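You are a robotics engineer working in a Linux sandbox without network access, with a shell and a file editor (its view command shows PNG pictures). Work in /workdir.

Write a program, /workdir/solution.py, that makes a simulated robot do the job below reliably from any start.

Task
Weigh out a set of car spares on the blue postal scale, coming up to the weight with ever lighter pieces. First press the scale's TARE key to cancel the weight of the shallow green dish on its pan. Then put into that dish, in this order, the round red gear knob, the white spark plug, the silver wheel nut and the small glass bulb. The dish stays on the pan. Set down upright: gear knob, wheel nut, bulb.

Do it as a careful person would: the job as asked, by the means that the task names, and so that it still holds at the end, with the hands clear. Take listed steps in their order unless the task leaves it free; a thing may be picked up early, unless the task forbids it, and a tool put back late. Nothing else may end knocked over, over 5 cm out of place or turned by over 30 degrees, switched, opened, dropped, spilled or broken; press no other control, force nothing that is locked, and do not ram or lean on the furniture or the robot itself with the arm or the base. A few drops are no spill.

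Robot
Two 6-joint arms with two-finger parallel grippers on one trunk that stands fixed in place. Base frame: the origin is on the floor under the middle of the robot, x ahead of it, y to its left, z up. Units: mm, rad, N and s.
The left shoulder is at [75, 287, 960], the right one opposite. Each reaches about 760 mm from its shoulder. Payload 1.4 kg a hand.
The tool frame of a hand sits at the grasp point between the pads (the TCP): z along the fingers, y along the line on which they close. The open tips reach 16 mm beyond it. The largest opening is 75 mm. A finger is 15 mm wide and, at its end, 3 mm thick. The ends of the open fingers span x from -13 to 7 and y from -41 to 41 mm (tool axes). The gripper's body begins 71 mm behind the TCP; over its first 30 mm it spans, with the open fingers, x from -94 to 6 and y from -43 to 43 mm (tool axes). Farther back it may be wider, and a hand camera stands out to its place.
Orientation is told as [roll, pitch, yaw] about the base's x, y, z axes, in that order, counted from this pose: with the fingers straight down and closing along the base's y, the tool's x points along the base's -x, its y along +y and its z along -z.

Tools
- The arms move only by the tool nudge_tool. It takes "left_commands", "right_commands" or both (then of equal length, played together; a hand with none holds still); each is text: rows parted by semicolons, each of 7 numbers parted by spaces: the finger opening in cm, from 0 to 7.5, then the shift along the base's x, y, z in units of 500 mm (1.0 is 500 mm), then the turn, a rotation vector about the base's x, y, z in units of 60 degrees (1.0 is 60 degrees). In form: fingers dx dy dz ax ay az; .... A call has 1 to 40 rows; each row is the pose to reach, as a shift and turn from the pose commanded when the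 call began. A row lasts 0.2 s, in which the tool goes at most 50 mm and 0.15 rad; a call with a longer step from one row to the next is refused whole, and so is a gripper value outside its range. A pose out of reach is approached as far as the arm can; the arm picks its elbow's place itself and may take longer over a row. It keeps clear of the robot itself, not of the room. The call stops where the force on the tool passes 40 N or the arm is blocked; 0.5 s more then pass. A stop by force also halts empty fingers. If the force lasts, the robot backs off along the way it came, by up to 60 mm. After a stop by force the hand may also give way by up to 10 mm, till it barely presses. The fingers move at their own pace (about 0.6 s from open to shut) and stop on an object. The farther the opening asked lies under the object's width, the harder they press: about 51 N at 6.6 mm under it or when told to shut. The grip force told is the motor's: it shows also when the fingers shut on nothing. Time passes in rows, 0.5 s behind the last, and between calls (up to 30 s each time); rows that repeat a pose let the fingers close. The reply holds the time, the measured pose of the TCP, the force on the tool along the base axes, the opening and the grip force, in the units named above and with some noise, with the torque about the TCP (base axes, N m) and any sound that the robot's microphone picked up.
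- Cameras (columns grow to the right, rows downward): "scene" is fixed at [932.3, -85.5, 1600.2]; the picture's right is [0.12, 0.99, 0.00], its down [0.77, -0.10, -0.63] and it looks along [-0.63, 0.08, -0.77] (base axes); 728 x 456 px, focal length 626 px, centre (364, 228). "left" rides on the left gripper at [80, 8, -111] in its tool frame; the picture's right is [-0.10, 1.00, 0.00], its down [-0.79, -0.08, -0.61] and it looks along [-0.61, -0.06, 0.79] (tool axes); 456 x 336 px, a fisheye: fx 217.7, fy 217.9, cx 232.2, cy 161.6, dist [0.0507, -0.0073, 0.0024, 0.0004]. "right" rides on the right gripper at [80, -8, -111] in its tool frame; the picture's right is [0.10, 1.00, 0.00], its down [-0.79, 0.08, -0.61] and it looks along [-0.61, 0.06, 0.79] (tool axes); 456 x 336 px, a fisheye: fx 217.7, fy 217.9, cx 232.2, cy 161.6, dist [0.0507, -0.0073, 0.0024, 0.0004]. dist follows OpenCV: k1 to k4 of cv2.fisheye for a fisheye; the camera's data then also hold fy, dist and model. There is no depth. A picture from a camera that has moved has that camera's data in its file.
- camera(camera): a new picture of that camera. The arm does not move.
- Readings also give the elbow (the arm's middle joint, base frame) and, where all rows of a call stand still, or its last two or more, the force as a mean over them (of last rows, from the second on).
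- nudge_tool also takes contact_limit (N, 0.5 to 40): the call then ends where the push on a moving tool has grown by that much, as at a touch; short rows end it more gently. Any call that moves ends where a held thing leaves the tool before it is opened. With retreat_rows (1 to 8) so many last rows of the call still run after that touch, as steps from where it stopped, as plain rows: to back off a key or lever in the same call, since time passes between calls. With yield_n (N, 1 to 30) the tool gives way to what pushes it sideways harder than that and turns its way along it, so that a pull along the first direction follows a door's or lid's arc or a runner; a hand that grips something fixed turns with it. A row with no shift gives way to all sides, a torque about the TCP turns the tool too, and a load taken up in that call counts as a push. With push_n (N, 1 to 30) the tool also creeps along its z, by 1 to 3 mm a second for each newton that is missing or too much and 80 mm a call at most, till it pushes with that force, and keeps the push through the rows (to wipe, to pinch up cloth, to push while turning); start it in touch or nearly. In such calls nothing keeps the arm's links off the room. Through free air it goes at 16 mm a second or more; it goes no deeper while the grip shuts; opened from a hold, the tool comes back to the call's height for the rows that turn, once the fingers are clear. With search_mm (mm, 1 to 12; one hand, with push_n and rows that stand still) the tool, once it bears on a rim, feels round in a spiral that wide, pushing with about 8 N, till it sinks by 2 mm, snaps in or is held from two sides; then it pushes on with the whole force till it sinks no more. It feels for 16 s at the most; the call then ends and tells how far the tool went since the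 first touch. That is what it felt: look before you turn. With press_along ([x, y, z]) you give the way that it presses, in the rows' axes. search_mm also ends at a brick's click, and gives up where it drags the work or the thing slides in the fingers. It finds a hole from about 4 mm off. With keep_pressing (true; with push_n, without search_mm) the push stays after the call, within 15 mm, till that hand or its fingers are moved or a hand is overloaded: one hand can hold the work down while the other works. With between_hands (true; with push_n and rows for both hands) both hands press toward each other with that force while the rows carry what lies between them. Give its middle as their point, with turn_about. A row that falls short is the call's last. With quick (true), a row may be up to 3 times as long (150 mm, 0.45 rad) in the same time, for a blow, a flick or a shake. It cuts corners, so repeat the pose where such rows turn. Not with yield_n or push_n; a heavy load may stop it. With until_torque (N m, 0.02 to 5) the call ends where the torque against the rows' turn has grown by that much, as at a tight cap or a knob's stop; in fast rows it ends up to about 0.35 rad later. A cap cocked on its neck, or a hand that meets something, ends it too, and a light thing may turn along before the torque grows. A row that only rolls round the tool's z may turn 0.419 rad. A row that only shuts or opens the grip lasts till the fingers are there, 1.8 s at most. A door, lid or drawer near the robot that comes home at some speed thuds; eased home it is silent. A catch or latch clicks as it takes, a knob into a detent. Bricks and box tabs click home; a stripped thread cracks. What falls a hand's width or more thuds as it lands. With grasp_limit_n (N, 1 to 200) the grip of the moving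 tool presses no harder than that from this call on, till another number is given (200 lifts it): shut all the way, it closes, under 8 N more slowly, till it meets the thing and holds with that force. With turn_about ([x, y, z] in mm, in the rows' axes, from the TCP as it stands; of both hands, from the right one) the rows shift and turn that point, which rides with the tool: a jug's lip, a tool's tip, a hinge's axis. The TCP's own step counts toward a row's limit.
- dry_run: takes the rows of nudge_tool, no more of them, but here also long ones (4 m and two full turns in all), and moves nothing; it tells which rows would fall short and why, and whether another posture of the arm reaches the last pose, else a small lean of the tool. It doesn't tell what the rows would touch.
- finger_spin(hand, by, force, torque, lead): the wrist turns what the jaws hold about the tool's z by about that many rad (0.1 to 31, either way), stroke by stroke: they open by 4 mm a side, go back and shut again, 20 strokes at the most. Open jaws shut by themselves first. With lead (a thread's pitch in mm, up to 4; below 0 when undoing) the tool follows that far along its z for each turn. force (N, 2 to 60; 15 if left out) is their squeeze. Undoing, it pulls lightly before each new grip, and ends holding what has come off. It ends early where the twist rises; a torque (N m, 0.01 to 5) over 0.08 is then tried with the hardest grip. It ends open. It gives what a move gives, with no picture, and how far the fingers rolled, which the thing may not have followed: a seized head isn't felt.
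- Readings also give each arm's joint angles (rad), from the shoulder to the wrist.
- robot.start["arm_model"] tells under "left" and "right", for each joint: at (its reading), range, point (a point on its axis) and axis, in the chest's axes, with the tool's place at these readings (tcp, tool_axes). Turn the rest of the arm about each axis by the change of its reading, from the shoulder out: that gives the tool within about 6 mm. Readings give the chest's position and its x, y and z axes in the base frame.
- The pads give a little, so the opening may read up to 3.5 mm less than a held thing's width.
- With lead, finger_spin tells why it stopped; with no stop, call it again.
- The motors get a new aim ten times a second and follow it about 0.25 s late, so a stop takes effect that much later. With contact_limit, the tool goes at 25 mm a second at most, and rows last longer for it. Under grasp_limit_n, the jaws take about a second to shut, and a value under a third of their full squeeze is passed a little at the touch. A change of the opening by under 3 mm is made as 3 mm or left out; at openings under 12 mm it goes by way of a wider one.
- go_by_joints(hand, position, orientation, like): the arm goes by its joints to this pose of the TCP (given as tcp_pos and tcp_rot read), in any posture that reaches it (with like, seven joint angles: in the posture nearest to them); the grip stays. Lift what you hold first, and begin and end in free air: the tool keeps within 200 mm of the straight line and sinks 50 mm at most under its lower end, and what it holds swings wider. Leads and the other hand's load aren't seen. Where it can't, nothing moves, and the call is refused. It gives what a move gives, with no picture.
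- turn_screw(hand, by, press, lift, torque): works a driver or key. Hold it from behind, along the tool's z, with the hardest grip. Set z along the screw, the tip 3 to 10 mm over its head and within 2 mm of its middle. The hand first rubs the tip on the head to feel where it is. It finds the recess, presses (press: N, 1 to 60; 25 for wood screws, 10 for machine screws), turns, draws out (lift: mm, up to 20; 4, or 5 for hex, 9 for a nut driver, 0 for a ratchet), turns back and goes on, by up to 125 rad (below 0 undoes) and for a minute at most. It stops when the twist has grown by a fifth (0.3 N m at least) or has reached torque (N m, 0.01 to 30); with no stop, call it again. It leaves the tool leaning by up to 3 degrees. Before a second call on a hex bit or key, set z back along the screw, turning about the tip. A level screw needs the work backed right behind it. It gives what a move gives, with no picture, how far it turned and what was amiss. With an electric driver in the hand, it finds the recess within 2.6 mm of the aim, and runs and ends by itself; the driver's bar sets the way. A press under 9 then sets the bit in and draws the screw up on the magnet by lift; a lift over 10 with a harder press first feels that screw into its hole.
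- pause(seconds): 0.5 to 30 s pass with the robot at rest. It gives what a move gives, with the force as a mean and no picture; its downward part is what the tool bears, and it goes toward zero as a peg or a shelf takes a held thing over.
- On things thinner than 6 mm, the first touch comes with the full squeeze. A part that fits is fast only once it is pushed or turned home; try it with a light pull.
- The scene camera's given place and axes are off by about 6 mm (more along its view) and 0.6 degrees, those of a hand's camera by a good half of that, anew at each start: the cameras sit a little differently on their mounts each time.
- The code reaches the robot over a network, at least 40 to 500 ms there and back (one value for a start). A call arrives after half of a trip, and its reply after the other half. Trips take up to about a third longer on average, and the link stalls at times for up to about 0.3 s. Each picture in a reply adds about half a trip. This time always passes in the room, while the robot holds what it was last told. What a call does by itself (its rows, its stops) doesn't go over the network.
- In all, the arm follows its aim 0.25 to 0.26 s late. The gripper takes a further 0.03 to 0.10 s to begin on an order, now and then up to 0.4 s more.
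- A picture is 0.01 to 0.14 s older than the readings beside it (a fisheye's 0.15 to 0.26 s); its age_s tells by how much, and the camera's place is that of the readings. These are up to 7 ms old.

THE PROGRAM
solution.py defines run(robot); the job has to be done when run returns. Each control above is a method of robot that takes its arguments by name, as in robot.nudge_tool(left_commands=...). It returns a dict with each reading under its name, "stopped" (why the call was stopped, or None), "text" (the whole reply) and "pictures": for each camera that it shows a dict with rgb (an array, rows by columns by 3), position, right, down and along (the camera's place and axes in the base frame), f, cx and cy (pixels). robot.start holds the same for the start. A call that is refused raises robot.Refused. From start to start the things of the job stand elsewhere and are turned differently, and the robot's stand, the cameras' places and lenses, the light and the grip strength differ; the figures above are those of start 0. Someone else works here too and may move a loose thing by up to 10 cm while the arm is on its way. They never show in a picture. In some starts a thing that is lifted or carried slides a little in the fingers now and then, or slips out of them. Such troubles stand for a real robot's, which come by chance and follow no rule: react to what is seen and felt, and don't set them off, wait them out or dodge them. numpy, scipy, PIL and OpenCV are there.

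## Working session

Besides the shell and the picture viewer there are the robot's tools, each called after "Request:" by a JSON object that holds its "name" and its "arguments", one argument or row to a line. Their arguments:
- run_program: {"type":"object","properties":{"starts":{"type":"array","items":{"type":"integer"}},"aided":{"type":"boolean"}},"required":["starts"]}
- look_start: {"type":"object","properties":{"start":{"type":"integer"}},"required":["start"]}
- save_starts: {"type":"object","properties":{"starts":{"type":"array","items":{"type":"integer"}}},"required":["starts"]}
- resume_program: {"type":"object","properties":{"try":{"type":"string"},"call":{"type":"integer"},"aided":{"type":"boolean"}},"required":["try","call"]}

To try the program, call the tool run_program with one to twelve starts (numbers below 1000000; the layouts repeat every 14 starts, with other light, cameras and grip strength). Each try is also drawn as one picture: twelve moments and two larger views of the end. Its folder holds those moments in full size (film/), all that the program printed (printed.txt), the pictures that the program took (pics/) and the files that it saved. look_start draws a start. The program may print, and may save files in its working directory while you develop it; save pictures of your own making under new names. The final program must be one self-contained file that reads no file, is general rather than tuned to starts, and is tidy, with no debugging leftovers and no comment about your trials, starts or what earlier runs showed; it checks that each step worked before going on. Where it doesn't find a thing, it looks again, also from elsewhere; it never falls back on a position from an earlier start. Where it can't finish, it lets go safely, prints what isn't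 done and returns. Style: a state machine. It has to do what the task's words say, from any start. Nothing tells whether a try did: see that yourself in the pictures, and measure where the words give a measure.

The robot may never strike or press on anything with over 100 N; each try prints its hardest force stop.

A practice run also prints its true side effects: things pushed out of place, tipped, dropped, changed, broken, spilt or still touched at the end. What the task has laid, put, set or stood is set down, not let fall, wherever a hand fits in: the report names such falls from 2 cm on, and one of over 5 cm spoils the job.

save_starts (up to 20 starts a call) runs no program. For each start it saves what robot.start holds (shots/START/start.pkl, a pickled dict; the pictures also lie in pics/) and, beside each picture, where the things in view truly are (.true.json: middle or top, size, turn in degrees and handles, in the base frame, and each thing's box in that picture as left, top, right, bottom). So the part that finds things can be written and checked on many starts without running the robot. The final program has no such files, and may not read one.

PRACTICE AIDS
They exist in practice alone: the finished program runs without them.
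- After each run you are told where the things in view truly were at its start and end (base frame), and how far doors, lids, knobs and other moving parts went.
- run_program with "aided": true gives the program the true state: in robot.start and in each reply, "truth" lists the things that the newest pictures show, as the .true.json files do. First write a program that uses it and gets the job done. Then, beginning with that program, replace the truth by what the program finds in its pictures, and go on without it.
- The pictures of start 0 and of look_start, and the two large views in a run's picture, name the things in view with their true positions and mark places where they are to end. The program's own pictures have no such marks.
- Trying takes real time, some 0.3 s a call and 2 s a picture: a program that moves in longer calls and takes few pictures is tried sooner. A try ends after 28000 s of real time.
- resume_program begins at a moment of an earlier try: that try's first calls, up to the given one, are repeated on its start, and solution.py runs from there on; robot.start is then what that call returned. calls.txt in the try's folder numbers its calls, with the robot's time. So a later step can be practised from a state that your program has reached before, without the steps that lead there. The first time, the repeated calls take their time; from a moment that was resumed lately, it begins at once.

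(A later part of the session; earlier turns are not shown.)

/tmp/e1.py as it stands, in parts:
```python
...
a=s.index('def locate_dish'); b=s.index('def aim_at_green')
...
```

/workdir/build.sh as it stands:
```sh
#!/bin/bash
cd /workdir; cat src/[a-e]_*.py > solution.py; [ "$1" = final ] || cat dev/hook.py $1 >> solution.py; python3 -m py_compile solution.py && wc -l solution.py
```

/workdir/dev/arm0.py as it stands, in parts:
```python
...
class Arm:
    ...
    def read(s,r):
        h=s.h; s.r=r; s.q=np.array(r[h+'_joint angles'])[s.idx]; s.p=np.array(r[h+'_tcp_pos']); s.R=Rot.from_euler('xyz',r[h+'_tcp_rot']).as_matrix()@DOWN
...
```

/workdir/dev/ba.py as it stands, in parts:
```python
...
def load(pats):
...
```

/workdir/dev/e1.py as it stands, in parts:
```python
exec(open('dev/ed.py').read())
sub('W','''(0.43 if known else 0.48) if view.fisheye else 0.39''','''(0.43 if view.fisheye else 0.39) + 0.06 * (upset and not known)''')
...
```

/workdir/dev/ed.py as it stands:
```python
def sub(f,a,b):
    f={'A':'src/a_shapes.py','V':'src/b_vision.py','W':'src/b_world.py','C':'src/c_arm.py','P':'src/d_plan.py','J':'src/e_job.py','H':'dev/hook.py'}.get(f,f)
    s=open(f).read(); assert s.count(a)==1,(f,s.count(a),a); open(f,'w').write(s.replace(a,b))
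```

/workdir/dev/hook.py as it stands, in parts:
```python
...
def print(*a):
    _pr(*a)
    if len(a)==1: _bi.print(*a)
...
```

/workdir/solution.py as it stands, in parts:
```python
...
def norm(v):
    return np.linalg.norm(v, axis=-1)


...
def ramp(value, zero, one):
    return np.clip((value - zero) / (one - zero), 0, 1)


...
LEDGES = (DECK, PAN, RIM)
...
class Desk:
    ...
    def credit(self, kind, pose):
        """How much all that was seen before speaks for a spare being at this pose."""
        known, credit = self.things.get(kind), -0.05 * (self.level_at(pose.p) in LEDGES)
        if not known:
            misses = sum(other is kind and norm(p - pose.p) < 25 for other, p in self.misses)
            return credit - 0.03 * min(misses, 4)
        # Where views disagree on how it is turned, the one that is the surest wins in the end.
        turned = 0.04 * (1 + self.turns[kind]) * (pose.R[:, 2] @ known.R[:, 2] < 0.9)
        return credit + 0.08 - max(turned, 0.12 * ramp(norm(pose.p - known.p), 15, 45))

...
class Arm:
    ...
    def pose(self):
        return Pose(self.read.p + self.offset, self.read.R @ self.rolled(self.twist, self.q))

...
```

```bash
cd /workdir && cat src/b_vision.py
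```

```text
# ---------------------------------------------------------------- pictures

def sample(image, pixels):
    """Values of an image at fractional pixels; zero outside it."""
    flat = np.clip(pixels, -9, 9999).reshape(-1, 2).astype(np.float32)
    rows = np.resize(flat, (len(flat) // 1024 + 1, 1024, 2))
    values = cv2.remap(image, rows, None, cv2.INTER_LINEAR)
    return values.reshape(-1, *image.shape[2:])[:len(flat)].reshape(
        pixels.shape[:-1] + image.shape[2:])


def colour_maps(rgb):
    """How much each pixel looks like each material, from 0 to 1."""
    smooth = cv2.GaussianBlur(rgb, (0, 0), 0.6) + 5
    red, green, blue = np.log(smooth).transpose(2, 0, 1)
    a, b = red - green, green - blue
    woody = (a > 0.1) & (a < 0.36) & (b > 0.2) & (b < 0.55) & (red > 4.5)
    wood_a, wood_b = (np.median(a[woody]), np.median(b[woody])) if woody.any() else (0.23, 0.36)
    warmth = (a + b) / (wood_a + wood_b)
    wood_light = np.percentile(green[woody], 40) if woody.any() else 5.0
    dent = cv2.morphologyEx(red, cv2.MORPH_BLACKHAT, np.ones((7, 7), np.uint8))
    maps = {
        "green": ramp(-a, 0.06, 0.2) * ramp(b, -0.02, 0.08),
        "red": ramp(a - b, 0.12, 0.35) * ramp(a, 0.4, 0.7),
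        "brass": ramp(b - wood_b, 0.15, 0.45) * ramp(a - b, 0.0, -0.2),
        "dark": ramp(red - wood_light, -0.9, -1.7),
        "lit": ramp(blue - red, 0.08, 0.2) * ramp(green - wood_light, -0.5, -0.1),
    }
    maps["pale"] = ramp(warmth, 0.75, 0.45) * (1 - maps["green"])
    maps["white"] = maps["pale"] * ramp(blue - wood_light, -1.0, -0.5)
    maps["metal"] = np.maximum(maps["pale"], ramp(dent, 0.25, 0.7)) * (1 - maps["red"])
    maps["ground"] = np.maximum(maps["green"], ramp(warmth, 0.4, 0.7) * ramp(a - wood_a, 0.3, 0.17)
                                * ramp(b - wood_b, 0.4, 0.2))
    return {name: m.astype(np.float32) for name, m in maps.items()}


class View:
    """A picture, with its camera's pose and lens."""

    def __init__(self, picture):
        self.rgb = picture["rgb"].astype(np.float32)
        axes = np.array([picture["right"], picture["down"], picture["along"]]).T
        self.pose = Pose(np.array(picture["position"], float),
                         Rotation.from_matrix(axes).as_matrix())
        self.focal = np.array([picture["f"], picture.get("fy", picture["f"])])
        self.centre = np.array([picture["cx"], picture["cy"]])
        self.fisheye = None
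        self.free = np.zeros(self.rgb.shape[:2], np.float32)
        self.free[2:-2, 2:-2] = 1
        if picture.get("model") == "fisheye":
            self.fisheye = [*picture["dist"][::-1], 1.0]
            rows, columns = np.indices(self.free.shape)
            self.free[np.hypot(columns - self.centre[0], rows - self.centre[1]) > 225] = 0
        self.maps = colour_maps(self.rgb)

    def project(self, points, camera=None):
        seen = (camera or self.pose).local(points)
        if self.fisheye is None:
            return seen[..., :2] / np.maximum(seen[..., 2:], 1) * self.focal + self.centre
        angle = np.arctan2(norm(seen[..., :2]), seen[..., 2])
        radius = angle * np.polyval(self.fisheye, angle ** 2)
        return unit(seen[..., :2]) * radius[..., None] * self.focal + self.centre

    def rays(self, pixels):
        flat = (np.asarray(pixels, float) - self.centre) / self.focal
        radius = norm(flat)
        angle = np.arctan(radius)
        for _ in range(0 if self.fisheye is None else 8):
            angle = radius / np.polyval(self.fisheye, angle ** 2)
        seen = np.concatenate([unit(flat) * np.sin(angle)[..., None], np.cos(angle)[..., None]], -1)
        return seen @ self.pose.R.T

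    def on_level(self, pixels, height):
        rays = self.rays(pixels)
        return self.pose.p + rays * (height - self.pose.p[2]) / np.minimum(rays[..., 2:], -0.02)

    def look_up(self, colour, points, hidden):
        """How much the points have a colour, with a stand-in for those that are hidden."""
        pixels = self.project(points)
        return np.where(sample(self.free, pixels) > 0.9, sample(self.maps[colour], pixels), hidden)

    def visible(self, points):
        return sample(self.free, self.project(points)) > 0.9

    def cover(self, points, margin=2):
        """Mask of the pixels that a convex body hides."""
        mask = np.zeros(self.free.shape, np.uint8)
        corners = np.clip(self.project(points), -2000, 2000).round().astype(np.int32)
        cv2.fillConvexPoly(mask, cv2.convexHull(corners), 1)
        return cv2.dilate(mask, np.ones((2 * margin + 1,) * 2, np.uint8)) > 0

    def hide(self, kind, pose, margin):
        for _, points in kind.pieces:
            self.free[self.cover(pose.place(points), margin)] = 0

    def changes(self, earlier):
        """How much each pixel has changed since an earlier view of this camera, from 0 to 1."""
        change = cv2.GaussianBlur(np.log(self.rgb + 30) - np.log(earlier.rgb + 30), (0, 0), 0.7)
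        shade = cv2.GaussianBlur(np.clip(change, -0.15, 0.15), (0, 0), 8)
        amount = cv2.morphologyEx(norm(change - shade), cv2.MORPH_CLOSE, np.ones((5, 5)))
        return ramp(amount, 0.1, 0.25)

    def only(self, mask):
        """This view, with all that lies outside the mask taken for the ground."""
        view = copy(self)
        view.maps = {colour: values * mask for colour, values in self.maps.items()}
        view.maps["ground"] += 1 - mask
        return view


# ---------------------------------------------------------------- finding things

def likeness(view, kind, centres, axes):
    """How well a kind of thing, at each centre and axis, explains the colours (0 to 1)."""
    distance = norm(centres - view.pose.p)[:, None]
    ray = (centres - view.pose.p) / distance
    across = unit(np.cross(axes, ray) + 1e-6)
    along = np.cross(ray, across)
    margin = 2 + 2 * distance / view.focal[0]
    inside, outside = [], []
    for z, radius, colour in kind.probes:
        middle = centres + z * axes
        inside.append(np.mean([view.look_up(colour, middle + k * radius * across, 0.5)
                               for k in (-0.25, 0, 0.25)], 0))
        outside += [middle + k * (radius + margin) * across for k in (-1, 1)]
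    for sign, (z, radius) in ((-1, kind.balls[0]), (1, kind.balls[-1])):
        outside += [centres + z * axes + (radius + margin) * (
            sign * np.cos(a) * along + np.sin(a) * across) for a in np.arange(-2, 3) * 30 * DEG]
    clear = view.look_up("ground", np.array(outside), 0.75)
    return (0.7 * np.mean(inside, 0) + 0.3 * np.min(inside, 0)) * clear.mean(0) ** 2


def search(view, kind, level, allowed):
    """The few likeliest poses, by colour, of a thing that rests on a level."""
    if kind is KNOB:
        return search_knob(view, level, allowed)
    tilt, height = kind.rests[0]
    z_key, _, colour = min(kind.probes, key=lambda probe: abs(probe[0] - (kind is NUT) * 14))
    step = 1 if view.fisheye is None else 2
    pixels = np.argwhere((view.maps[colour] * view.free)[::step, ::step] > 0.5)[:, ::-1] * step
    spots = view.on_level(pixels, level + height + z_key * np.cos(tilt))
    spots = spots[allowed(spots)]
    spots = spots[np.unique((spots[:, :2] // 3) @ [4096, 1], return_index=True)[1]]
    round_about = spots[:, None] + 26 * attitude(np.arange(8) * np.pi / 4)[:, :, 0]
    spots = spots[view.look_up("ground", round_about, 0.5).mean(1) > 0.3]
    if not len(spots):
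        return []
    index, yaws = grid(np.arange(len(spots)), np.arange(0, 360 if tilt else 1, 10) * DEG)
    axes = attitude(yaws, tilt)[:, :, 2]
    centres = spots[index] - z_key * axes
    scores, found = likeness(view, kind, centres, axes), []
    least = max(0.15, (0.6 if view.fisheye else 0.4) * scores.max())
    while scores.max() > least and len(found) < (3 if view.fisheye else 6):
        top = scores.argmax()
        nearby = (norm(centres - centres[top]) < 18) & (axes @ axes[top] > 0.5)
        alike = ramp(scores / scores[top], 0.85, 1) * nearby
        found.append(Pose(alike @ centres / alike.sum(), attitude(bearing(alike @ axes), tilt)))
        scores[nearby] = 0
    return found


def search_knob(view, level, allowed):
    """The likely places of the knob's ball: red patches of a size that suits this level."""
    red = cv2.morphologyEx((view.maps["red"] > 0.3).astype(np.uint8), cv2.MORPH_OPEN,
                           np.ones((3, 3), np.uint8))
    found = []
    for contour in cv2.findContours(red, cv2.RETR_EXTERNAL, cv2.CHAIN_APPROX_NONE)[0]:
        if len(contour) > 30:
            patch = cv2.drawContours(np.zeros_like(red), [contour], 0, 1, cv2.FILLED)
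            depth = cv2.distanceTransform(patch, cv2.DIST_L2, 5)
            pixel = np.argwhere(depth > 0.7 * depth.max()).mean(0)[::-1]
            distance = view.focal[0] * np.sqrt(1500 / patch.sum())
            ball = view.pose.p + view.rays(pixel) * distance
            resting = view.on_level(pixel, level + 27)
            if abs(ball[2] - resting[2]) < 14 + 0.16 * distance and allowed(resting):
                found.append(Pose(ball if view.fisheye else resting, np.eye(3)))
    return found


def search_dish(view):
    """A first guess of the dish's pose: the green patch that is most like its rim."""
    green = cv2.morphologyEx((view.maps["green"] > 0.5).astype(np.uint8), cv2.MORPH_OPEN,
                             np.ones((5, 5), np.uint8))
    best, least = None, 60.0
    for contour in cv2.findContours(green, cv2.RETR_EXTERNAL, cv2.CHAIN_APPROX_NONE)[0]:
        rim = view.on_level(contour[:, 0], DISH_FLOOR + 5)[:, :2].astype(np.float32)
        centre, size, angle = cv2.minAreaRect(rim)
        middle = np.array([*centre, DISH_FLOOR])
        misfit = abs(max(size) - 172) + abs(min(size) - 122)
        if misfit < least and 200 < middle[0] < 800 and abs(middle[1]) < 500:
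            yaw = (angle + 90 * (size[1] > size[0])) * DEG
            yaw += np.pi * (abs(wrap(yaw - bearing(middle))) > np.pi / 2)
            best, least = Pose(middle, attitude(yaw)), misfit
    return best


# ---------------------------------------------------------------- fitting outlines

def outline(view, camera, pieces, pose):
    """Points on a body's outline (in its own frame), their outward pixel normals and pieces."""
    middle = unit(np.vstack([pose.place(p) for _, p in pieces]).mean(0) - camera.p)
    facing = Pose(camera.p, attitude(bearing(middle), np.arccos(middle[2])))

    def flatten(points):
        seen = facing.local(pose.place(points))
        return (300 * seen[:, :2] / np.maximum(seen[:, 2:], 1)).astype(np.float32)

    loops = [p[cv2.convexHull(flatten(p), returnPoints=False)[:, 0]] for _, p in pieces]
    hulls = [flatten(loop) for loop in loops]
    found = []
    for k, loop in enumerate(loops):
        loop = np.vstack([loop, loop[:1]])
        pixels = view.project(pose.place(loop), camera)
        run = np.r_[0, np.cumsum(norm(np.diff(pixels, axis=0)) + 1e-6)]
        marks = np.arange(0.01, run[-1] - 0.02, max(1.5, run[-1] / 150))
        points, ahead = (np.stack([np.interp(at, run, column) for column in loop.T], 1)
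                         for at in (marks, marks + 0.01))
        tangent = unit(view.project(pose.place(ahead), camera)
                       - view.project(pose.place(points), camera))
        bare = [all(cv2.pointPolygonTest(hull, point, True) < -1.5
                    for j, hull in enumerate(hulls) if j != k)
                for point in flatten(points).tolist()]
        found.append(np.c_[points, tangent[:, 1], -tangent[:, 0], np.full(len(points), k)][bare])
    found = np.vstack(found)
    return found[:, :3], found[:, 3:5], found[:, 5].astype(int)


def find_edges(view, pixels, normals, colours, reach):
    """How far along each normal the body ends (px), and how clearly (0 to 1)."""
    offsets = np.arange(-reach - 3, reach + 3.1, 0.5)
    lines = pixels[:, None] + normals[:, None] * offsets[:, None]
    if reach > 2:
        body = np.zeros(lines.shape[:2], np.float32)
        for colour in set(colours):
            body[colours == colour] = sample(view.maps[colour], lines[colours == colour])
    else:
        rgb = sample(view.rgb, lines)
        behind = rgb[:, -3:].mean(1, keepdims=True)
        change = rgb - behind
        shade = np.sum(change * unit(behind), -1, keepdims=True)
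        body = norm(change - 0.8 * shade * unit(behind)) / 30
    taps = np.arange(-5, 6) * 0.5
    kernel = -taps * np.exp(-taps ** 2 / 1.6)
    fall = cv2.filter2D(body, -1, kernel[None] / kernel[:5].sum())[:, 5:-5]
    favoured = fall[:, 1:-1] * (1 - 0.3 * (offsets[6:-6] / reach) ** 2)
    rows, peak = np.arange(len(fall)), favoured.argmax(1) + 1
    before, top, after = (fall[rows, peak + k] for k in (-1, 0, 1))
    shift = 0.25 * (before - after) / np.minimum(before - 2 * top + after, -1e-6)
    shift = offsets[5:-5][peak] + np.clip(shift, -0.5, 0.5)
    near_edge = pixels[:, None] + normals[:, None] * (shift[:, None] + [-2, 0, 2])[..., None]
    valid = (sample(view.free, near_edge).min(1) > 0.9) & (np.abs(shift) < reach + 0.2)
    return shift, ramp(top, 0.1, 0.4) * valid


def fit_sighting(view, seen, poses, covariance, range_error):
    """Fit a state x, with this prior covariance, whose poses(x) are those of camera and body,
    to the pose at which the view shows the body. Returns the state and its covariance."""
    def misfit(x):
        camera, body = poses(x)
        shown = view.pose.times(camera.inverse()).times(body)
        stretch = norm(seen.p - view.pose.p) / norm(shown.p - view.pose.p) - 1
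        return np.r_[(view.project(seen.p) - view.project(shown.p)) / 0.6, stretch / range_error,
                     turn_vector(seen.R @ shown.R.T)[2] / (2 * DEG)]

    state = np.zeros(len(covariance))
    for _ in range(3):
        slopes = np.transpose([misfit(state) - misfit(state + 1e-3 * e)
                               for e in np.eye(len(state))]) / 1e-3
        gain = covariance @ slopes.T @ np.linalg.inv(slopes @ covariance @ slopes.T + np.eye(4))
        state = gain @ (misfit(state) + slopes @ state)
    return state, covariance - gain @ slopes @ covariance


def fit_outline(view, pieces, poses, covariance, reaches, start):
    """Likewise fit the state to the body's outline, seeking edges within ever fewer pixels.

    Also returns the share of the visible outline that was found.
    """
    size = len(covariance)
    spread = np.linalg.cholesky(covariance + 1e-12 * np.eye(size))
    colours = np.array([colour for colour, _ in pieces])
    state = np.linalg.solve(spread, start)

    def pixels_at(x, points):
        camera, body = poses(spread @ x)
        return view.project(body.place(points), camera)

    def pixel_slopes(points):
        return np.stack([pixels_at(state + 0.01 * e, points) - pixels_at(state, points)
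                         for e in np.eye(size)], -1) / 0.01

    for reach in reaches:
        camera, body = poses(spread @ state)
        points, normals, piece = outline(view, camera, pieces, body)
        pixels = pixels_at(state, points)
        shift, clarity = find_edges(view, pixels, normals, colours[piece], reach)
        if clarity.sum() < 5:
            return np.zeros(size), covariance, 0.0
        # Blur makes each piece look a little fatter or thinner, which is fitted along.
        slopes = np.c_[np.einsum("nk,nks->ns", normals, pixel_slopes(points)),
                       0.4 * np.eye(len(pieces))[piece]]
        prior = np.r_[state, np.zeros(len(pieces))]
        noise, step = max(0.35, reach / 5), np.zeros(len(prior))
        for leeway in (4, 3, 2, 2, 1.5, 1.5):
            misfit = shift - slopes @ step
            weight = clarity / (1 + (misfit / (leeway * noise)) ** 2) / noise ** 2
            weight *= min(1.0, 30 / clarity.sum())
            information = np.eye(len(prior)) + slopes.T @ (slopes * weight[:, None])
            step = np.linalg.solve(information, slopes.T @ (weight * shift) - prior)
        state += step[:size]
        in_view = sample(view.free, pixels) > 0.9
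        share = np.sum(clarity * (np.abs(misfit) < 1)) / max(in_view.sum(), 0.2 * len(in_view))
    return spread @ state, spread @ np.linalg.inv(information)[:size, :size] @ spread.T, share


def refine(view, pieces, pose, spreads, reaches=(6, 4, 3, 2, 1.5, 1.5)):
    """Fit a body's pose, given how far it may shift and turn along and about each axis."""
    def poses(x):
        return view.pose, Pose(pose.p + x[:3], turn(x[3:]) @ pose.R)

    covariance = np.diag(np.square(spreads))
    state, _, share = fit_outline(view, pieces, poses, covariance, reaches, np.zeros(6))
    return poses(state)[1], share


def edge_directions(view):
    """For each pixel: the doubled direction across its edge, scaled by the edge's clarity,
    and a credit where the pixel is hidden."""
    down, right = np.gradient(cv2.GaussianBlur(np.log(view.rgb + 20), (0, 0), 0.5), axis=(0, 1))
    tensor = np.dstack([part.mean(2) for part in (right ** 2 - down ** 2, 2 * right * down,
                                                  right ** 2 + down ** 2)])
    tensor = cv2.GaussianBlur(tensor, (0, 0), 0.5)
    size = np.sqrt(tensor[..., 2]) + 1e-6
    scale = view.free / size / (cv2.dilate(size, np.ones((3, 3))) + 0.02)
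    return np.dstack([tensor[..., :2] * scale[..., None], 0.25 * (1 - view.free)])


def edge_score(directions, pixels, normals):
    """How well the picture's edges at these pixels run across the normals, weighted by length."""
    angle, weight = 2 * bearing(normals), norm(normals) / norm(normals).sum()
    wanted = np.c_[np.cos(angle) * weight, np.sin(angle) * weight, weight]
    return np.einsum("...nk,nk->...", sample(directions, pixels), wanted)


def foot_score(view, directions, knob):
    """Above zero if the knob's foot shows against its ball as it would in this pose, else below."""
    if knob.local(view.pose.p)[2] > KNOB.ends[0]:
        return 0.0
    rim = view.project(knob.place(lathe([(KNOB.ends[0], 10.4)], 36)))
    normals = unit((np.roll(rim, 1, 0) - np.roll(rim, -1, 0))[:, ::-1] * [1, -1])
    inner = np.argsort(norm(rim - view.project(knob.p)))[:14]
    return max(edge_score(directions, (rim + shift * normals)[inner], normals[inner])
               for shift in (-1, 0, 1)) - 0.35


def fit_knob(view, ball):
    """Fit the knob, standing and fallen every way; returns the poses with their scores."""
    region = view.cover(ball + lathe([(-42, 18), (-18, 42), (18, 42), (42, 18)], 8)) * view.free
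    red = cv2.morphologyEx(view.maps["red"], cv2.MORPH_CLOSE, np.ones((7, 7))) * region
    directions, fits = edge_directions(view), []
    for tilt, _ in KNOB.rests:
        for R in attitude(np.arange(0, 360 if tilt else 1, 15) * DEG, tilt):
            pose, share = refine(view, KNOB.pieces, Pose(ball, R), [10] * 3 + [0.06] * 3)
            shape = region * np.any([view.cover(pose.place(p), 0) for _, p in KNOB.pieces], 0)
            overlap = np.minimum(shape, red).sum() / (np.maximum(shape, red).sum() + 1)
            askew = abs(tilt_of(pose.R[:, 2]) - tilt)
            score = share * overlap + 0.3 * (foot_score(view, directions, pose) - askew)
            if tilt:
                R, score = attitude(bearing(pose.R[:, 2]), tilt), score - 0.06 - 0.025 * tilt
            fits.append((Pose(pose.p, R), score))
    return fits


def match(view, kind, poses, reach, step):
    """Slide each pose about in the picture; returns the best and its score.

    What counts is that its edges run like the picture's, that the nut's base is plain, and
    in part that the colours are right: shiny things take theirs from all round.
    """
    directions = edge_directions(view)
    starts, ends, *faces = dashes(kind.creases)
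    shifts = np.transpose(grid(*[np.arange(-reach, reach + 0.01, step)] * 2))
    best = (None, -1.0)
    for pose in poses:
        shown = np.any(np.sum((pose.local(view.pose.p) - starts) * faces, -1) > 0, 0)
        a, b = (view.project(pose.place(points[shown])) for points in (starts, ends))
        pixels, normals = (a + b) / 2, (b - a)[:, ::-1] * [1, -1]
        if kind is not NUT:
            rim, outward, _ = outline(view, view.pose, kind.pieces, pose)
            pixels = np.vstack([pixels, view.project(pose.place(rim))])
            normals = np.vstack([normals, 1.5 * outward])
        scores = edge_score(directions, pixels + shifts[:, None], normals)
        if kind is NUT and (facing := unit(pose.p - view.pose.p) @ pose.R[:, 2]) > 0:
            base = view.project(pose.place(lathe([(-9, 4), (-9, 7)], 12))) + shifts[:, None]
            marks = (norm(sample(directions, base)[..., :2]) ** 2
                     + 0.3 * sample(view.maps["pale"], base) - 0.14)
            scores -= facing * np.mean(marks * sample(view.free, base), 1)
        tops = np.argsort(-scores)[:40]
        centres = view.pose.p + norm(pose.p - view.pose.p) * view.rays(
            view.project(pose.p) + shifts[tops])
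        scores = scores[tops] + 0.25 * likeness(view, kind, centres, pose.R[:, 2])
        if scores.max() > best[1]:
            best = (Pose(centres[scores.argmax()], pose.R), scores.max())
    return best


def match_thing(view, kind, near, yaws, rolls=(0,), within=9):
    """Fit a plug, nut or bulb within some mm of a pose, turned and rolled by about these angles."""
    def variants(pose, turns, rolls, stretches):
        return [Pose(view.pose.p + (pose.p - view.pose.p) * stretch,
                     attitude(yaw * DEG) @ pose.R @ attitude(roll * DEG))
                for yaw, roll, stretch in product(turns, rolls, stretches)]

    pose, reach = near, within * view.focal[0] / max(100, norm(near.p - view.pose.p))
    for *changes, reach, step in ((yaws, rolls, (0.94, 1, 1.06), reach, 1),
                                  ((-6, -3, 0, 3, 6), [0], (0.97, 1, 1.03), 2, 0.5),
                                  ((-1.5, 0, 1.5), [0], (0.98, 1, 1.02), 1, 0.25)):
        pose, score = match(view, kind, variants(pose, *changes), reach, step)
    return pose, score


def blandness(view, kind, pose):
    """Nought if the picture has the colour and the contrast of a spare at this pose, else more."""
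    inside = view.cover(pose.place(kind.points), 0) & (view.free > 0)
    if kind is KNOB or not inside.any():
        return 0.0
    return max(ramp(view.maps["metal"][inside].mean(), 0.13, 0.05),
               ramp(np.log(view.rgb[inside, 1] + 20).std(), 0.16, 0.12) if view.fisheye else 0)


def fit_resting(view, kind, near, may_have_fallen):
    """The poses in which a thing may rest near this one, each with how well it fits."""
    if kind is KNOB:
        return fit_knob(view, near.p)
    if kind is not NUT:
        return [match_thing(view, kind, near, range(-16, 17, 4), (0, 30)[:1 + may_have_fallen])]
    stands = NUT.right_way_up(near)
    fits = [match_thing(view, NUT, near if stands else Pose(near.p, np.eye(3)), range(-24, 25, 12))]
    if may_have_fallen:
        lying = Pose(near.p, attitude(NUT.yaw(near), 90 * DEG))
        fits += [match_thing(view, NUT, lying, yaws, (0, 30), 14)
                 for yaws in (range(-15, 16, 15), range(30, 331, 15))]
    return fits


def fit_dish(view, dish, poses, covariance):
    """Fit a state, as in fit_sighting, to the outlines of the dish and the display."""
    starts = [np.zeros(len(covariance)),
              fit_sighting(view, aim_at_green(view, dish), poses, covariance, 0.1)[0]]
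    fits = [fit_outline(view, [DISH], poses, covariance, (24, 16, 10, 6, 4, 3), x) for x in starts]
    return fit_outline(view, [DISH, DISPLAY], poses, covariance, (3, 1.5, 1.5),
                       max(fits, key=lambda fit: fit[2])[0])


def find_fingertip(view, point, clutter):
    """The pixel at which a dark wedge ends near this point, amid no more clutter than this."""
    corner = view.project(point).astype(int) - 20
    patch = view.rgb[corner[1]:corner[1] + 42, corner[0]:corner[0] + 40]
    patch = cv2.resize(2 * patch.max(2) - patch.min(2), None, None, 4, 4, cv2.INTER_CUBIC)
    dark, light = np.percentile(patch[-12:], 12), np.median(patch[:80])
    if light - dark < 50:
        return None
    shade = ramp(ramp(patch, light, dark), 0.25, 0.75)
    _, labels = cv2.connectedComponents((shade > 0.5).astype(np.uint8))
    finger = labels == np.bincount(labels[-1], labels[-1] > 0).argmax()
    rows, columns = np.nonzero(finger)
    end = np.array([columns[rows < rows.min() + 8].mean(), rows.min() - 0.5])
    near = norm(np.dstack(np.indices(patch.shape)[::-1]) - end) < 40
    plain = np.abs(shade - finger)[near].mean() < clutter and rows.min() > 12
    return corner + end / 4 - 0.375 if plain and 0.19 < finger[near].mean() < 0.28 else None


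def locate_dish(view, known=None):
    """The dish's pose, or None. It is sought first where it is known to have been."""
    for guess in filter(None, (known, search_dish(view))):
        dish, share = refine(view, [DISH], guess, [20] * 3 + [0.02, 0.02, 0.1], (12, 8, 6, 4, 3, 3))
        if share > 0.7:
            middle = view.on_level(view.project(dish.p), DISH_FLOOR)
            return Pose(middle, attitude(bearing(dish.R[:, 0])))
    return None


def aim_at_green(view, dish):
    """The dish, swung about the camera onto the green patch that lies nearest to it."""
    expected = view.cover(dish.place(DISH[1]), 0) & (view.free > 0)
    _, patches = cv2.connectedComponents((view.maps["green"] > 0.5).astype(np.uint8))
    nearby = patches[view.cover(dish.place(DISH[1]), 30) & (view.free > 0)]
    if not nearby.any() or not expected.any():
        return dish
    green = (patches == np.bincount(nearby, nearby > 0).argmax()) & (view.free > 0)
    swing = turn(np.cross(*(unit(view.rays(np.argwhere(mask)[:, ::-1]).mean(0))
                            for mask in (expected, green))))
    return Pose(view.pose.p + swing @ (dish.p - view.pose.p), swing @ dish.R)


def read_display(view, dish):
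    """How long the lit text on the display is (mm), or None if the display is hidden."""
    x, y = np.meshgrid(np.arange(-125.0, -108), np.arange(-16.0, 68))
    points = dish.place(np.stack([x, y, np.full(x.shape, DECK - DISH_FLOOR)], -1))
    lit = np.flatnonzero(view.look_up("lit", points, 0).max(1) > 0.5)
    return int(np.ptp(lit)) if len(lit) and view.visible(points).mean() > 0.9 else None
```

```bash
cd /workdir && python3 - <<'E'
import pickle,numpy as np
np.set_printoptions(precision=0,suppress=True)
log=pickle.load(open('runs/051_start352/log.pkl','rb'))
n=0
for name,kw,r in log:
    if name=='state': s=kw['name']
    if name=='things':
        n+=1
        if n<16: print(s,{k[:5]:(v[0],np.round(v[1][:,2]*10)) for k,v in kw.items() if k in('wheel nut','bulb')})
from PIL import Image
ims=[Image.open(f'runs/051_start352/pics/{n}.png').convert('RGB') for n in ('219_scene','230_left','232_left','237_left')]
W=Image.new('RGB',(1368,672+0))
W.paste(ims[0].crop((420,280,534,364)).resize((456,336),Image.BICUBIC),(0,0))
for i,im in enumerate(ims[1:]): W.paste(im,(456*((i+1)%3),336*((i+1)//3)))
W.paste(Image.open('runs/051_start352/pics/227_left.png'),(456,336))
W.paste(Image.open('runs/051_start352/pics/254_scene.png').crop((420,260,534,344)).resize((456,336),Image.BICUBIC),(912,336))
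W.save('/tmp/m.png')
E
```

```text
survey {'bulb': (array([557., 134., 790.]), array([-4.,  9.,  0.])), 'wheel': (array([514., 125., 790.]), array([-6.,  8.,  0.]))}
plan {'bulb': (array([557., 134., 790.]), array([-4.,  9.,  0.])), 'wheel': (array([514., 125., 790.]), array([-6.,  8.,  0.]))}
approach {'bulb': (array([557., 134., 790.]), array([-4.,  9.,  0.])), 'wheel': (array([514., 125., 790.]), array([-6.,  8.,  0.]))}
plan {'bulb': (array([557., 134., 790.]), array([-4.,  9.,  0.])), 'wheel': (array([514., 125., 790.]), array([-6.,  8.,  0.]))}
approach {'bulb': (array([557., 134., 790.]), array([-4.,  9.,  0.])), 'wheel': (array([553., 138., 790.]), array([-6.,  8.,  0.]))}
plan {'bulb': (array([557., 134., 790.]), array([-4.,  9.,  0.])), 'wheel': (array([553., 138., 790.]), array([-6.,  8.,  0.]))}
approach {'bulb': (array([557., 134., 790.]), array([-4.,  9.,  0.])), 'wheel': (array([546., 142., 789.]), array([ 0.,  0., 10.]))}
plan {'bulb': (array([557., 134., 790.]), array([-4.,  9.,  0.])), 'wheel': (array([546., 142., 789.]), array([ 0.,  0., 10.]))}
approach {'bulb': (array([557., 134., 790.]), array([-4.,  9.,  0.])), 'wheel': (array([546., 143., 789.]), array([ 0.,  0., 10.]))}
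plan {'bulb': (array([557., 134., 790.]), array([-4.,  9.,  0.])), 'wheel': (array([546., 143., 789.]), array([ 0.,  0., 10.]))}
approach {'bulb': (array([557., 134., 790.]), array([-4.,  9.,  0.])), 'wheel': (array([546., 144., 789.]), array([ 0.,  0., 10.]))}
slide {'bulb': (array([557., 134., 790.]), array([-4.,  9.,  0.])), 'wheel': (array([533., 191., 789.]), array([ 0.,  0., 10.]))}
inspect {'bulb': (array([557., 134., 790.]), array([-4.,  9.,  0.])), 'wheel': (array([530., 189., 789.]), array([ 0.,  0., 10.]))}
survey {'bulb': (array([546., 184., 790.]), array([-6.,  8.,  0.])), 'wheel': (array([530., 189., 789.]), array([ 0.,  0., 10.]))}
plan {'bulb': (array([546., 184., 790.]), array([-6.,  8.,  0.])), 'wheel': (array([530., 189., 789.]), array([ 0.,  0., 10.]))}
```

View /tmp/m.png

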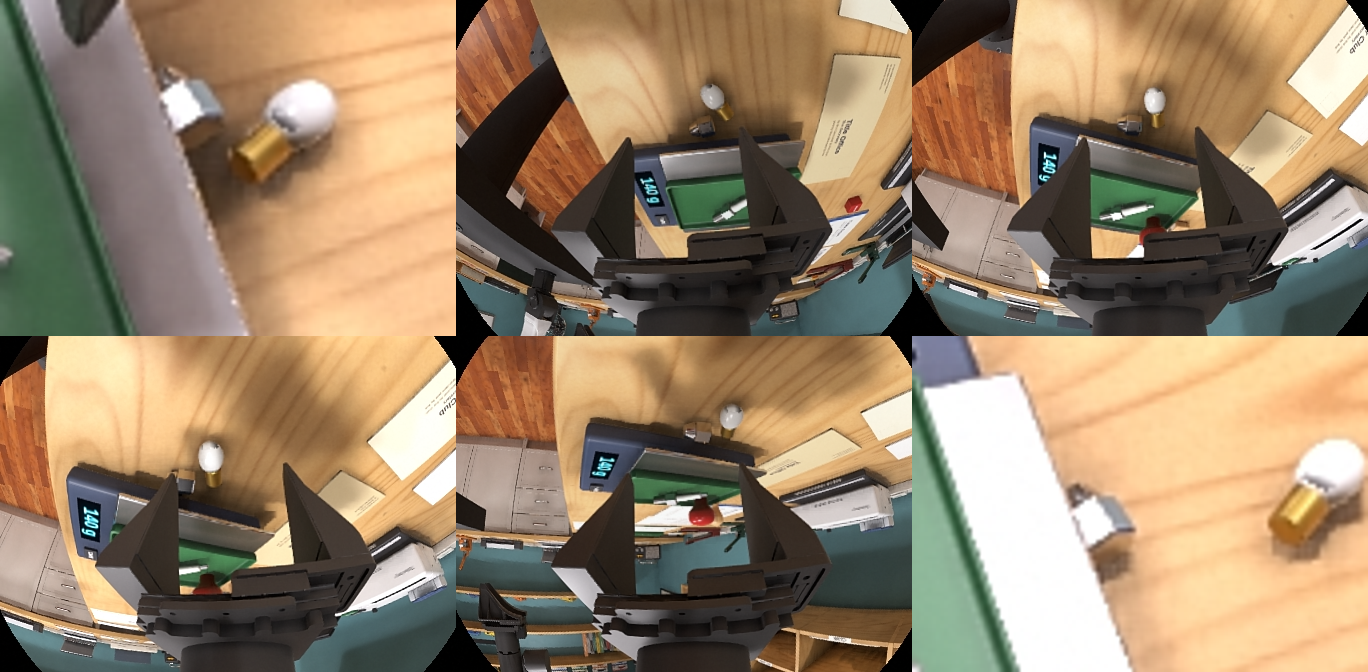

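```bash
cd /workdir && cp -r src src_v051 && python3 - <<'E'
exec(open('dev/ed.py').read())
sub('W','''in LEDGES)
        if not known:
''','''in LEDGES)
        credit -= 0.15 * sum(ramp(norm(pose.p - other.p), 22, 12)
                             for other in self.things.values() if other is not known)
        if not known:
''')
E
./build.sh final
awk 'length>100{print FILENAME": "FNR}' solution.py
python3 -m pyflakes solution.py 2>&1 | head
python3 - <<'E'
import ast,re
s=open('/workdir/solution.py').read(); t=ast.parse(s)
names=set()
for n in ast.walk(t):
    if isinstance(n,(ast.FunctionDef,ast.ClassDef)): names.add(n.name)
    if isinstance(n,ast.Name) and isinstance(n.ctx,ast.Store): names.add(n.id)
    if isinstance(n,ast.Attribute) and isinstance(n.ctx,ast.Store): names.add(n.attr)
    if isinstance(n,(ast.Import,ast.ImportFrom)): names|={a.asname or a.name for a in n.names}
print('once only:',[n for n in names if len(re.findall(r'\b'+n+r'\b',s))<2])
for f in ast.walk(t):
    if isinstance(f,ast.FunctionDef):
        st={n.id for n in ast.walk(f) if isinstance(n,ast.Name) and isinstance(n.ctx,ast.Store)}|{a.arg for a in f.args.args}
        ld={n.id for n in ast.walk(f) if isinstance(n,ast.Name) and isinstance(n.ctx,ast.Load)}
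        if st-ld-{'_','self'}: print(f.name,st-ld-{'_','self'})
E
grep -n -i -E 'truth|open\(|pickle|debug|trial|start [0-9]|earlier run|imwrite|\.save|sleep|TODO' solution.py; sed -n 1,30p solution.py; ls dev
```

```text
2069 solution.py
python3.13: No module named pyflakes
once only: []
"""Tare the postal scale, then set knob, plug, nut and bulb into the dish on its pan.

Units are mm, rad and N. A thing's own z is its axis; lying things have it level.
"""
from collections import Counter
from copy import copy
from dataclasses import dataclass, replace
from functools import partial
from itertools import product

import cv2
import numpy as np
from scipy.spatial.transform import Rotation

DEG = np.pi / 180
UP = np.array([0.0, 0.0, 1.0])
TOOL_DOWN = np.diag([-1.0, 1.0, -1.0])
TABLE = 780.0


# ---------------------------------------------------------------- geometry

def turn(vector):
    return Rotation.from_rotvec(vector).as_matrix()


def turn_vector(matrix):
    return Rotation.from_matrix(matrix).as_rotvec()


acc.py
acc2.py
arm0.py
arm1.py
ba.py
ba2.py
belief.py
believed.py
bl.py
calls.py
cam.py
drop.py
drop2.py
drop3.py
drop4.py
drop5.py
e1.py
ed.py
fing.py
fit0.py
fixes.py
grips.py
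hook.py
kin.py
lead.py
lead2.py
lead3.py
lead4.py
lead5.py
lib.py
mkset.py
mont.py
mounts.py
moves.py
nut2.py
ov.py
pics.py
pl.py
pl2.py
plans.sh
pnp.pkl
pnp.py
reg.py
reg2.py
reg3.py
reg4.py
rep.py
res.sh
resume.py
show.py
slips.py
st.py
stack.py
stand.py
t1.py
t10.py
t11.py
t12.py
t13.py
t14.py
t15.py
t16.py
t17.py
t18.py
t19.py
t2.py
t20.py
t21.py
t22.py
t23.py
t24.py
t25.py
t3.py
t30.py
t31.py
t32.py
t4.py
t5.py
t6.py
t7.py
t8.py
t9.py
t_absent.py
t_dish.py
t_find.py
t_knob.py
t_knob2.py
t_nut.py
t_nut2.py
t_nut3.py
t_nut4.py
t_park.py
t_plan.py
t_red.py
t_right.py
t_scene.py
t_sink.py
t_spot.py
t_survey.py
tips.py
tips2.py
tr.sh
track.py
two.sh
vs.py
x_cross.py
x_reach.py
zoom.py
```

```bash
cd /workdir && diff src_v050/c_arm.py src/c_arm.py; diff src_v050/d_plan.py src/d_plan.py; grep -n "def rests_on" -A16 src/c_arm.py; ls shots | tr '\n' ' '; nproc; uptime
```

```text
259c259
<         if excess > 11:
---
>         if excess > np.clip(3.2 * np.sqrt(self.doubt[2, 2]), 11, 16):
255:    def rests_on(self, level):
256-        """Take note that the fingertips touch this level."""
257-        tips = np.vstack([finger_points(self.width, side)[:8] for side in (-1, 1)])
258-        excess = self.pose.place(tips)[:, 2].min() - level - 1
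259-        if excess > np.clip(3.2 * np.sqrt(self.doubt[2, 2]), 11, 16):
260-            raise Hindered("a finger came down on something")
261-        doubt = self.doubt + np.diag([1, 1, 4] + [DEG ** 2] * 3 + [0] * 3)
262-        gain = doubt[2] / (doubt[2, 2] + 0.3)
263-        self.offset = self.offset - gain[:3] * excess
264-        self.doubt, self.last_fix = doubt - np.outer(gain, doubt[2]), self.read
265-
266-    def press(self, force):
267-        self.nudge(np.zeros((2 + force // 2, 6)), push_n=force, press_along=[0, 0, -1])
268-        self.lead, self.surplus = np.zeros((2, 6))
269-
270-    def holds(self):
271-        return self.opening == 0 and self.width > 4 and self.squeeze > 2
0 1 10 100 101 102 103 104 105 106 107 108 109 11 110 111 112 113 114 115 116 117 118 119 12 120 121 122 123 124 125 126 127 128 129 13 130 131 132 133 134 135 136 137 138 139 14 15 16 17 18 19 2 3 4 5 6 7 8 9 2
 03:42:51 up 1 day,  6:57,  0 users,  load average: 0.07, 0.05, 0.08
```

```bash
cd /workdir && ./build.sh final && cat src/[a-e]_*.py | cmp - solution.py && cp solution.py final_v052.py && tail -3 solution.py && grep -c "22, 12" solution.py && ls runs | tail -2
```

```text
2069 solution.py

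def run(robot):
    Job(robot).run()
2
050_start357
051_start352
```

```bash
cd /workdir && grep -n "22, 12" solution.py; diff -r src_v051 src
```

```text
185:    [], [], (-30, 18), [(-22, 12), (-1, 22)], ((0, 0, 5), 22),
816:        credit -= 0.15 * sum(ramp(norm(pose.p - other.p), 22, 12)
diff -r src_v051/b_world.py src/b_world.py
87a88,89
>         credit -= 0.15 * sum(ramp(norm(pose.p - other.p), 22, 12)
>                              for other in self.things.values() if other is not known)
```

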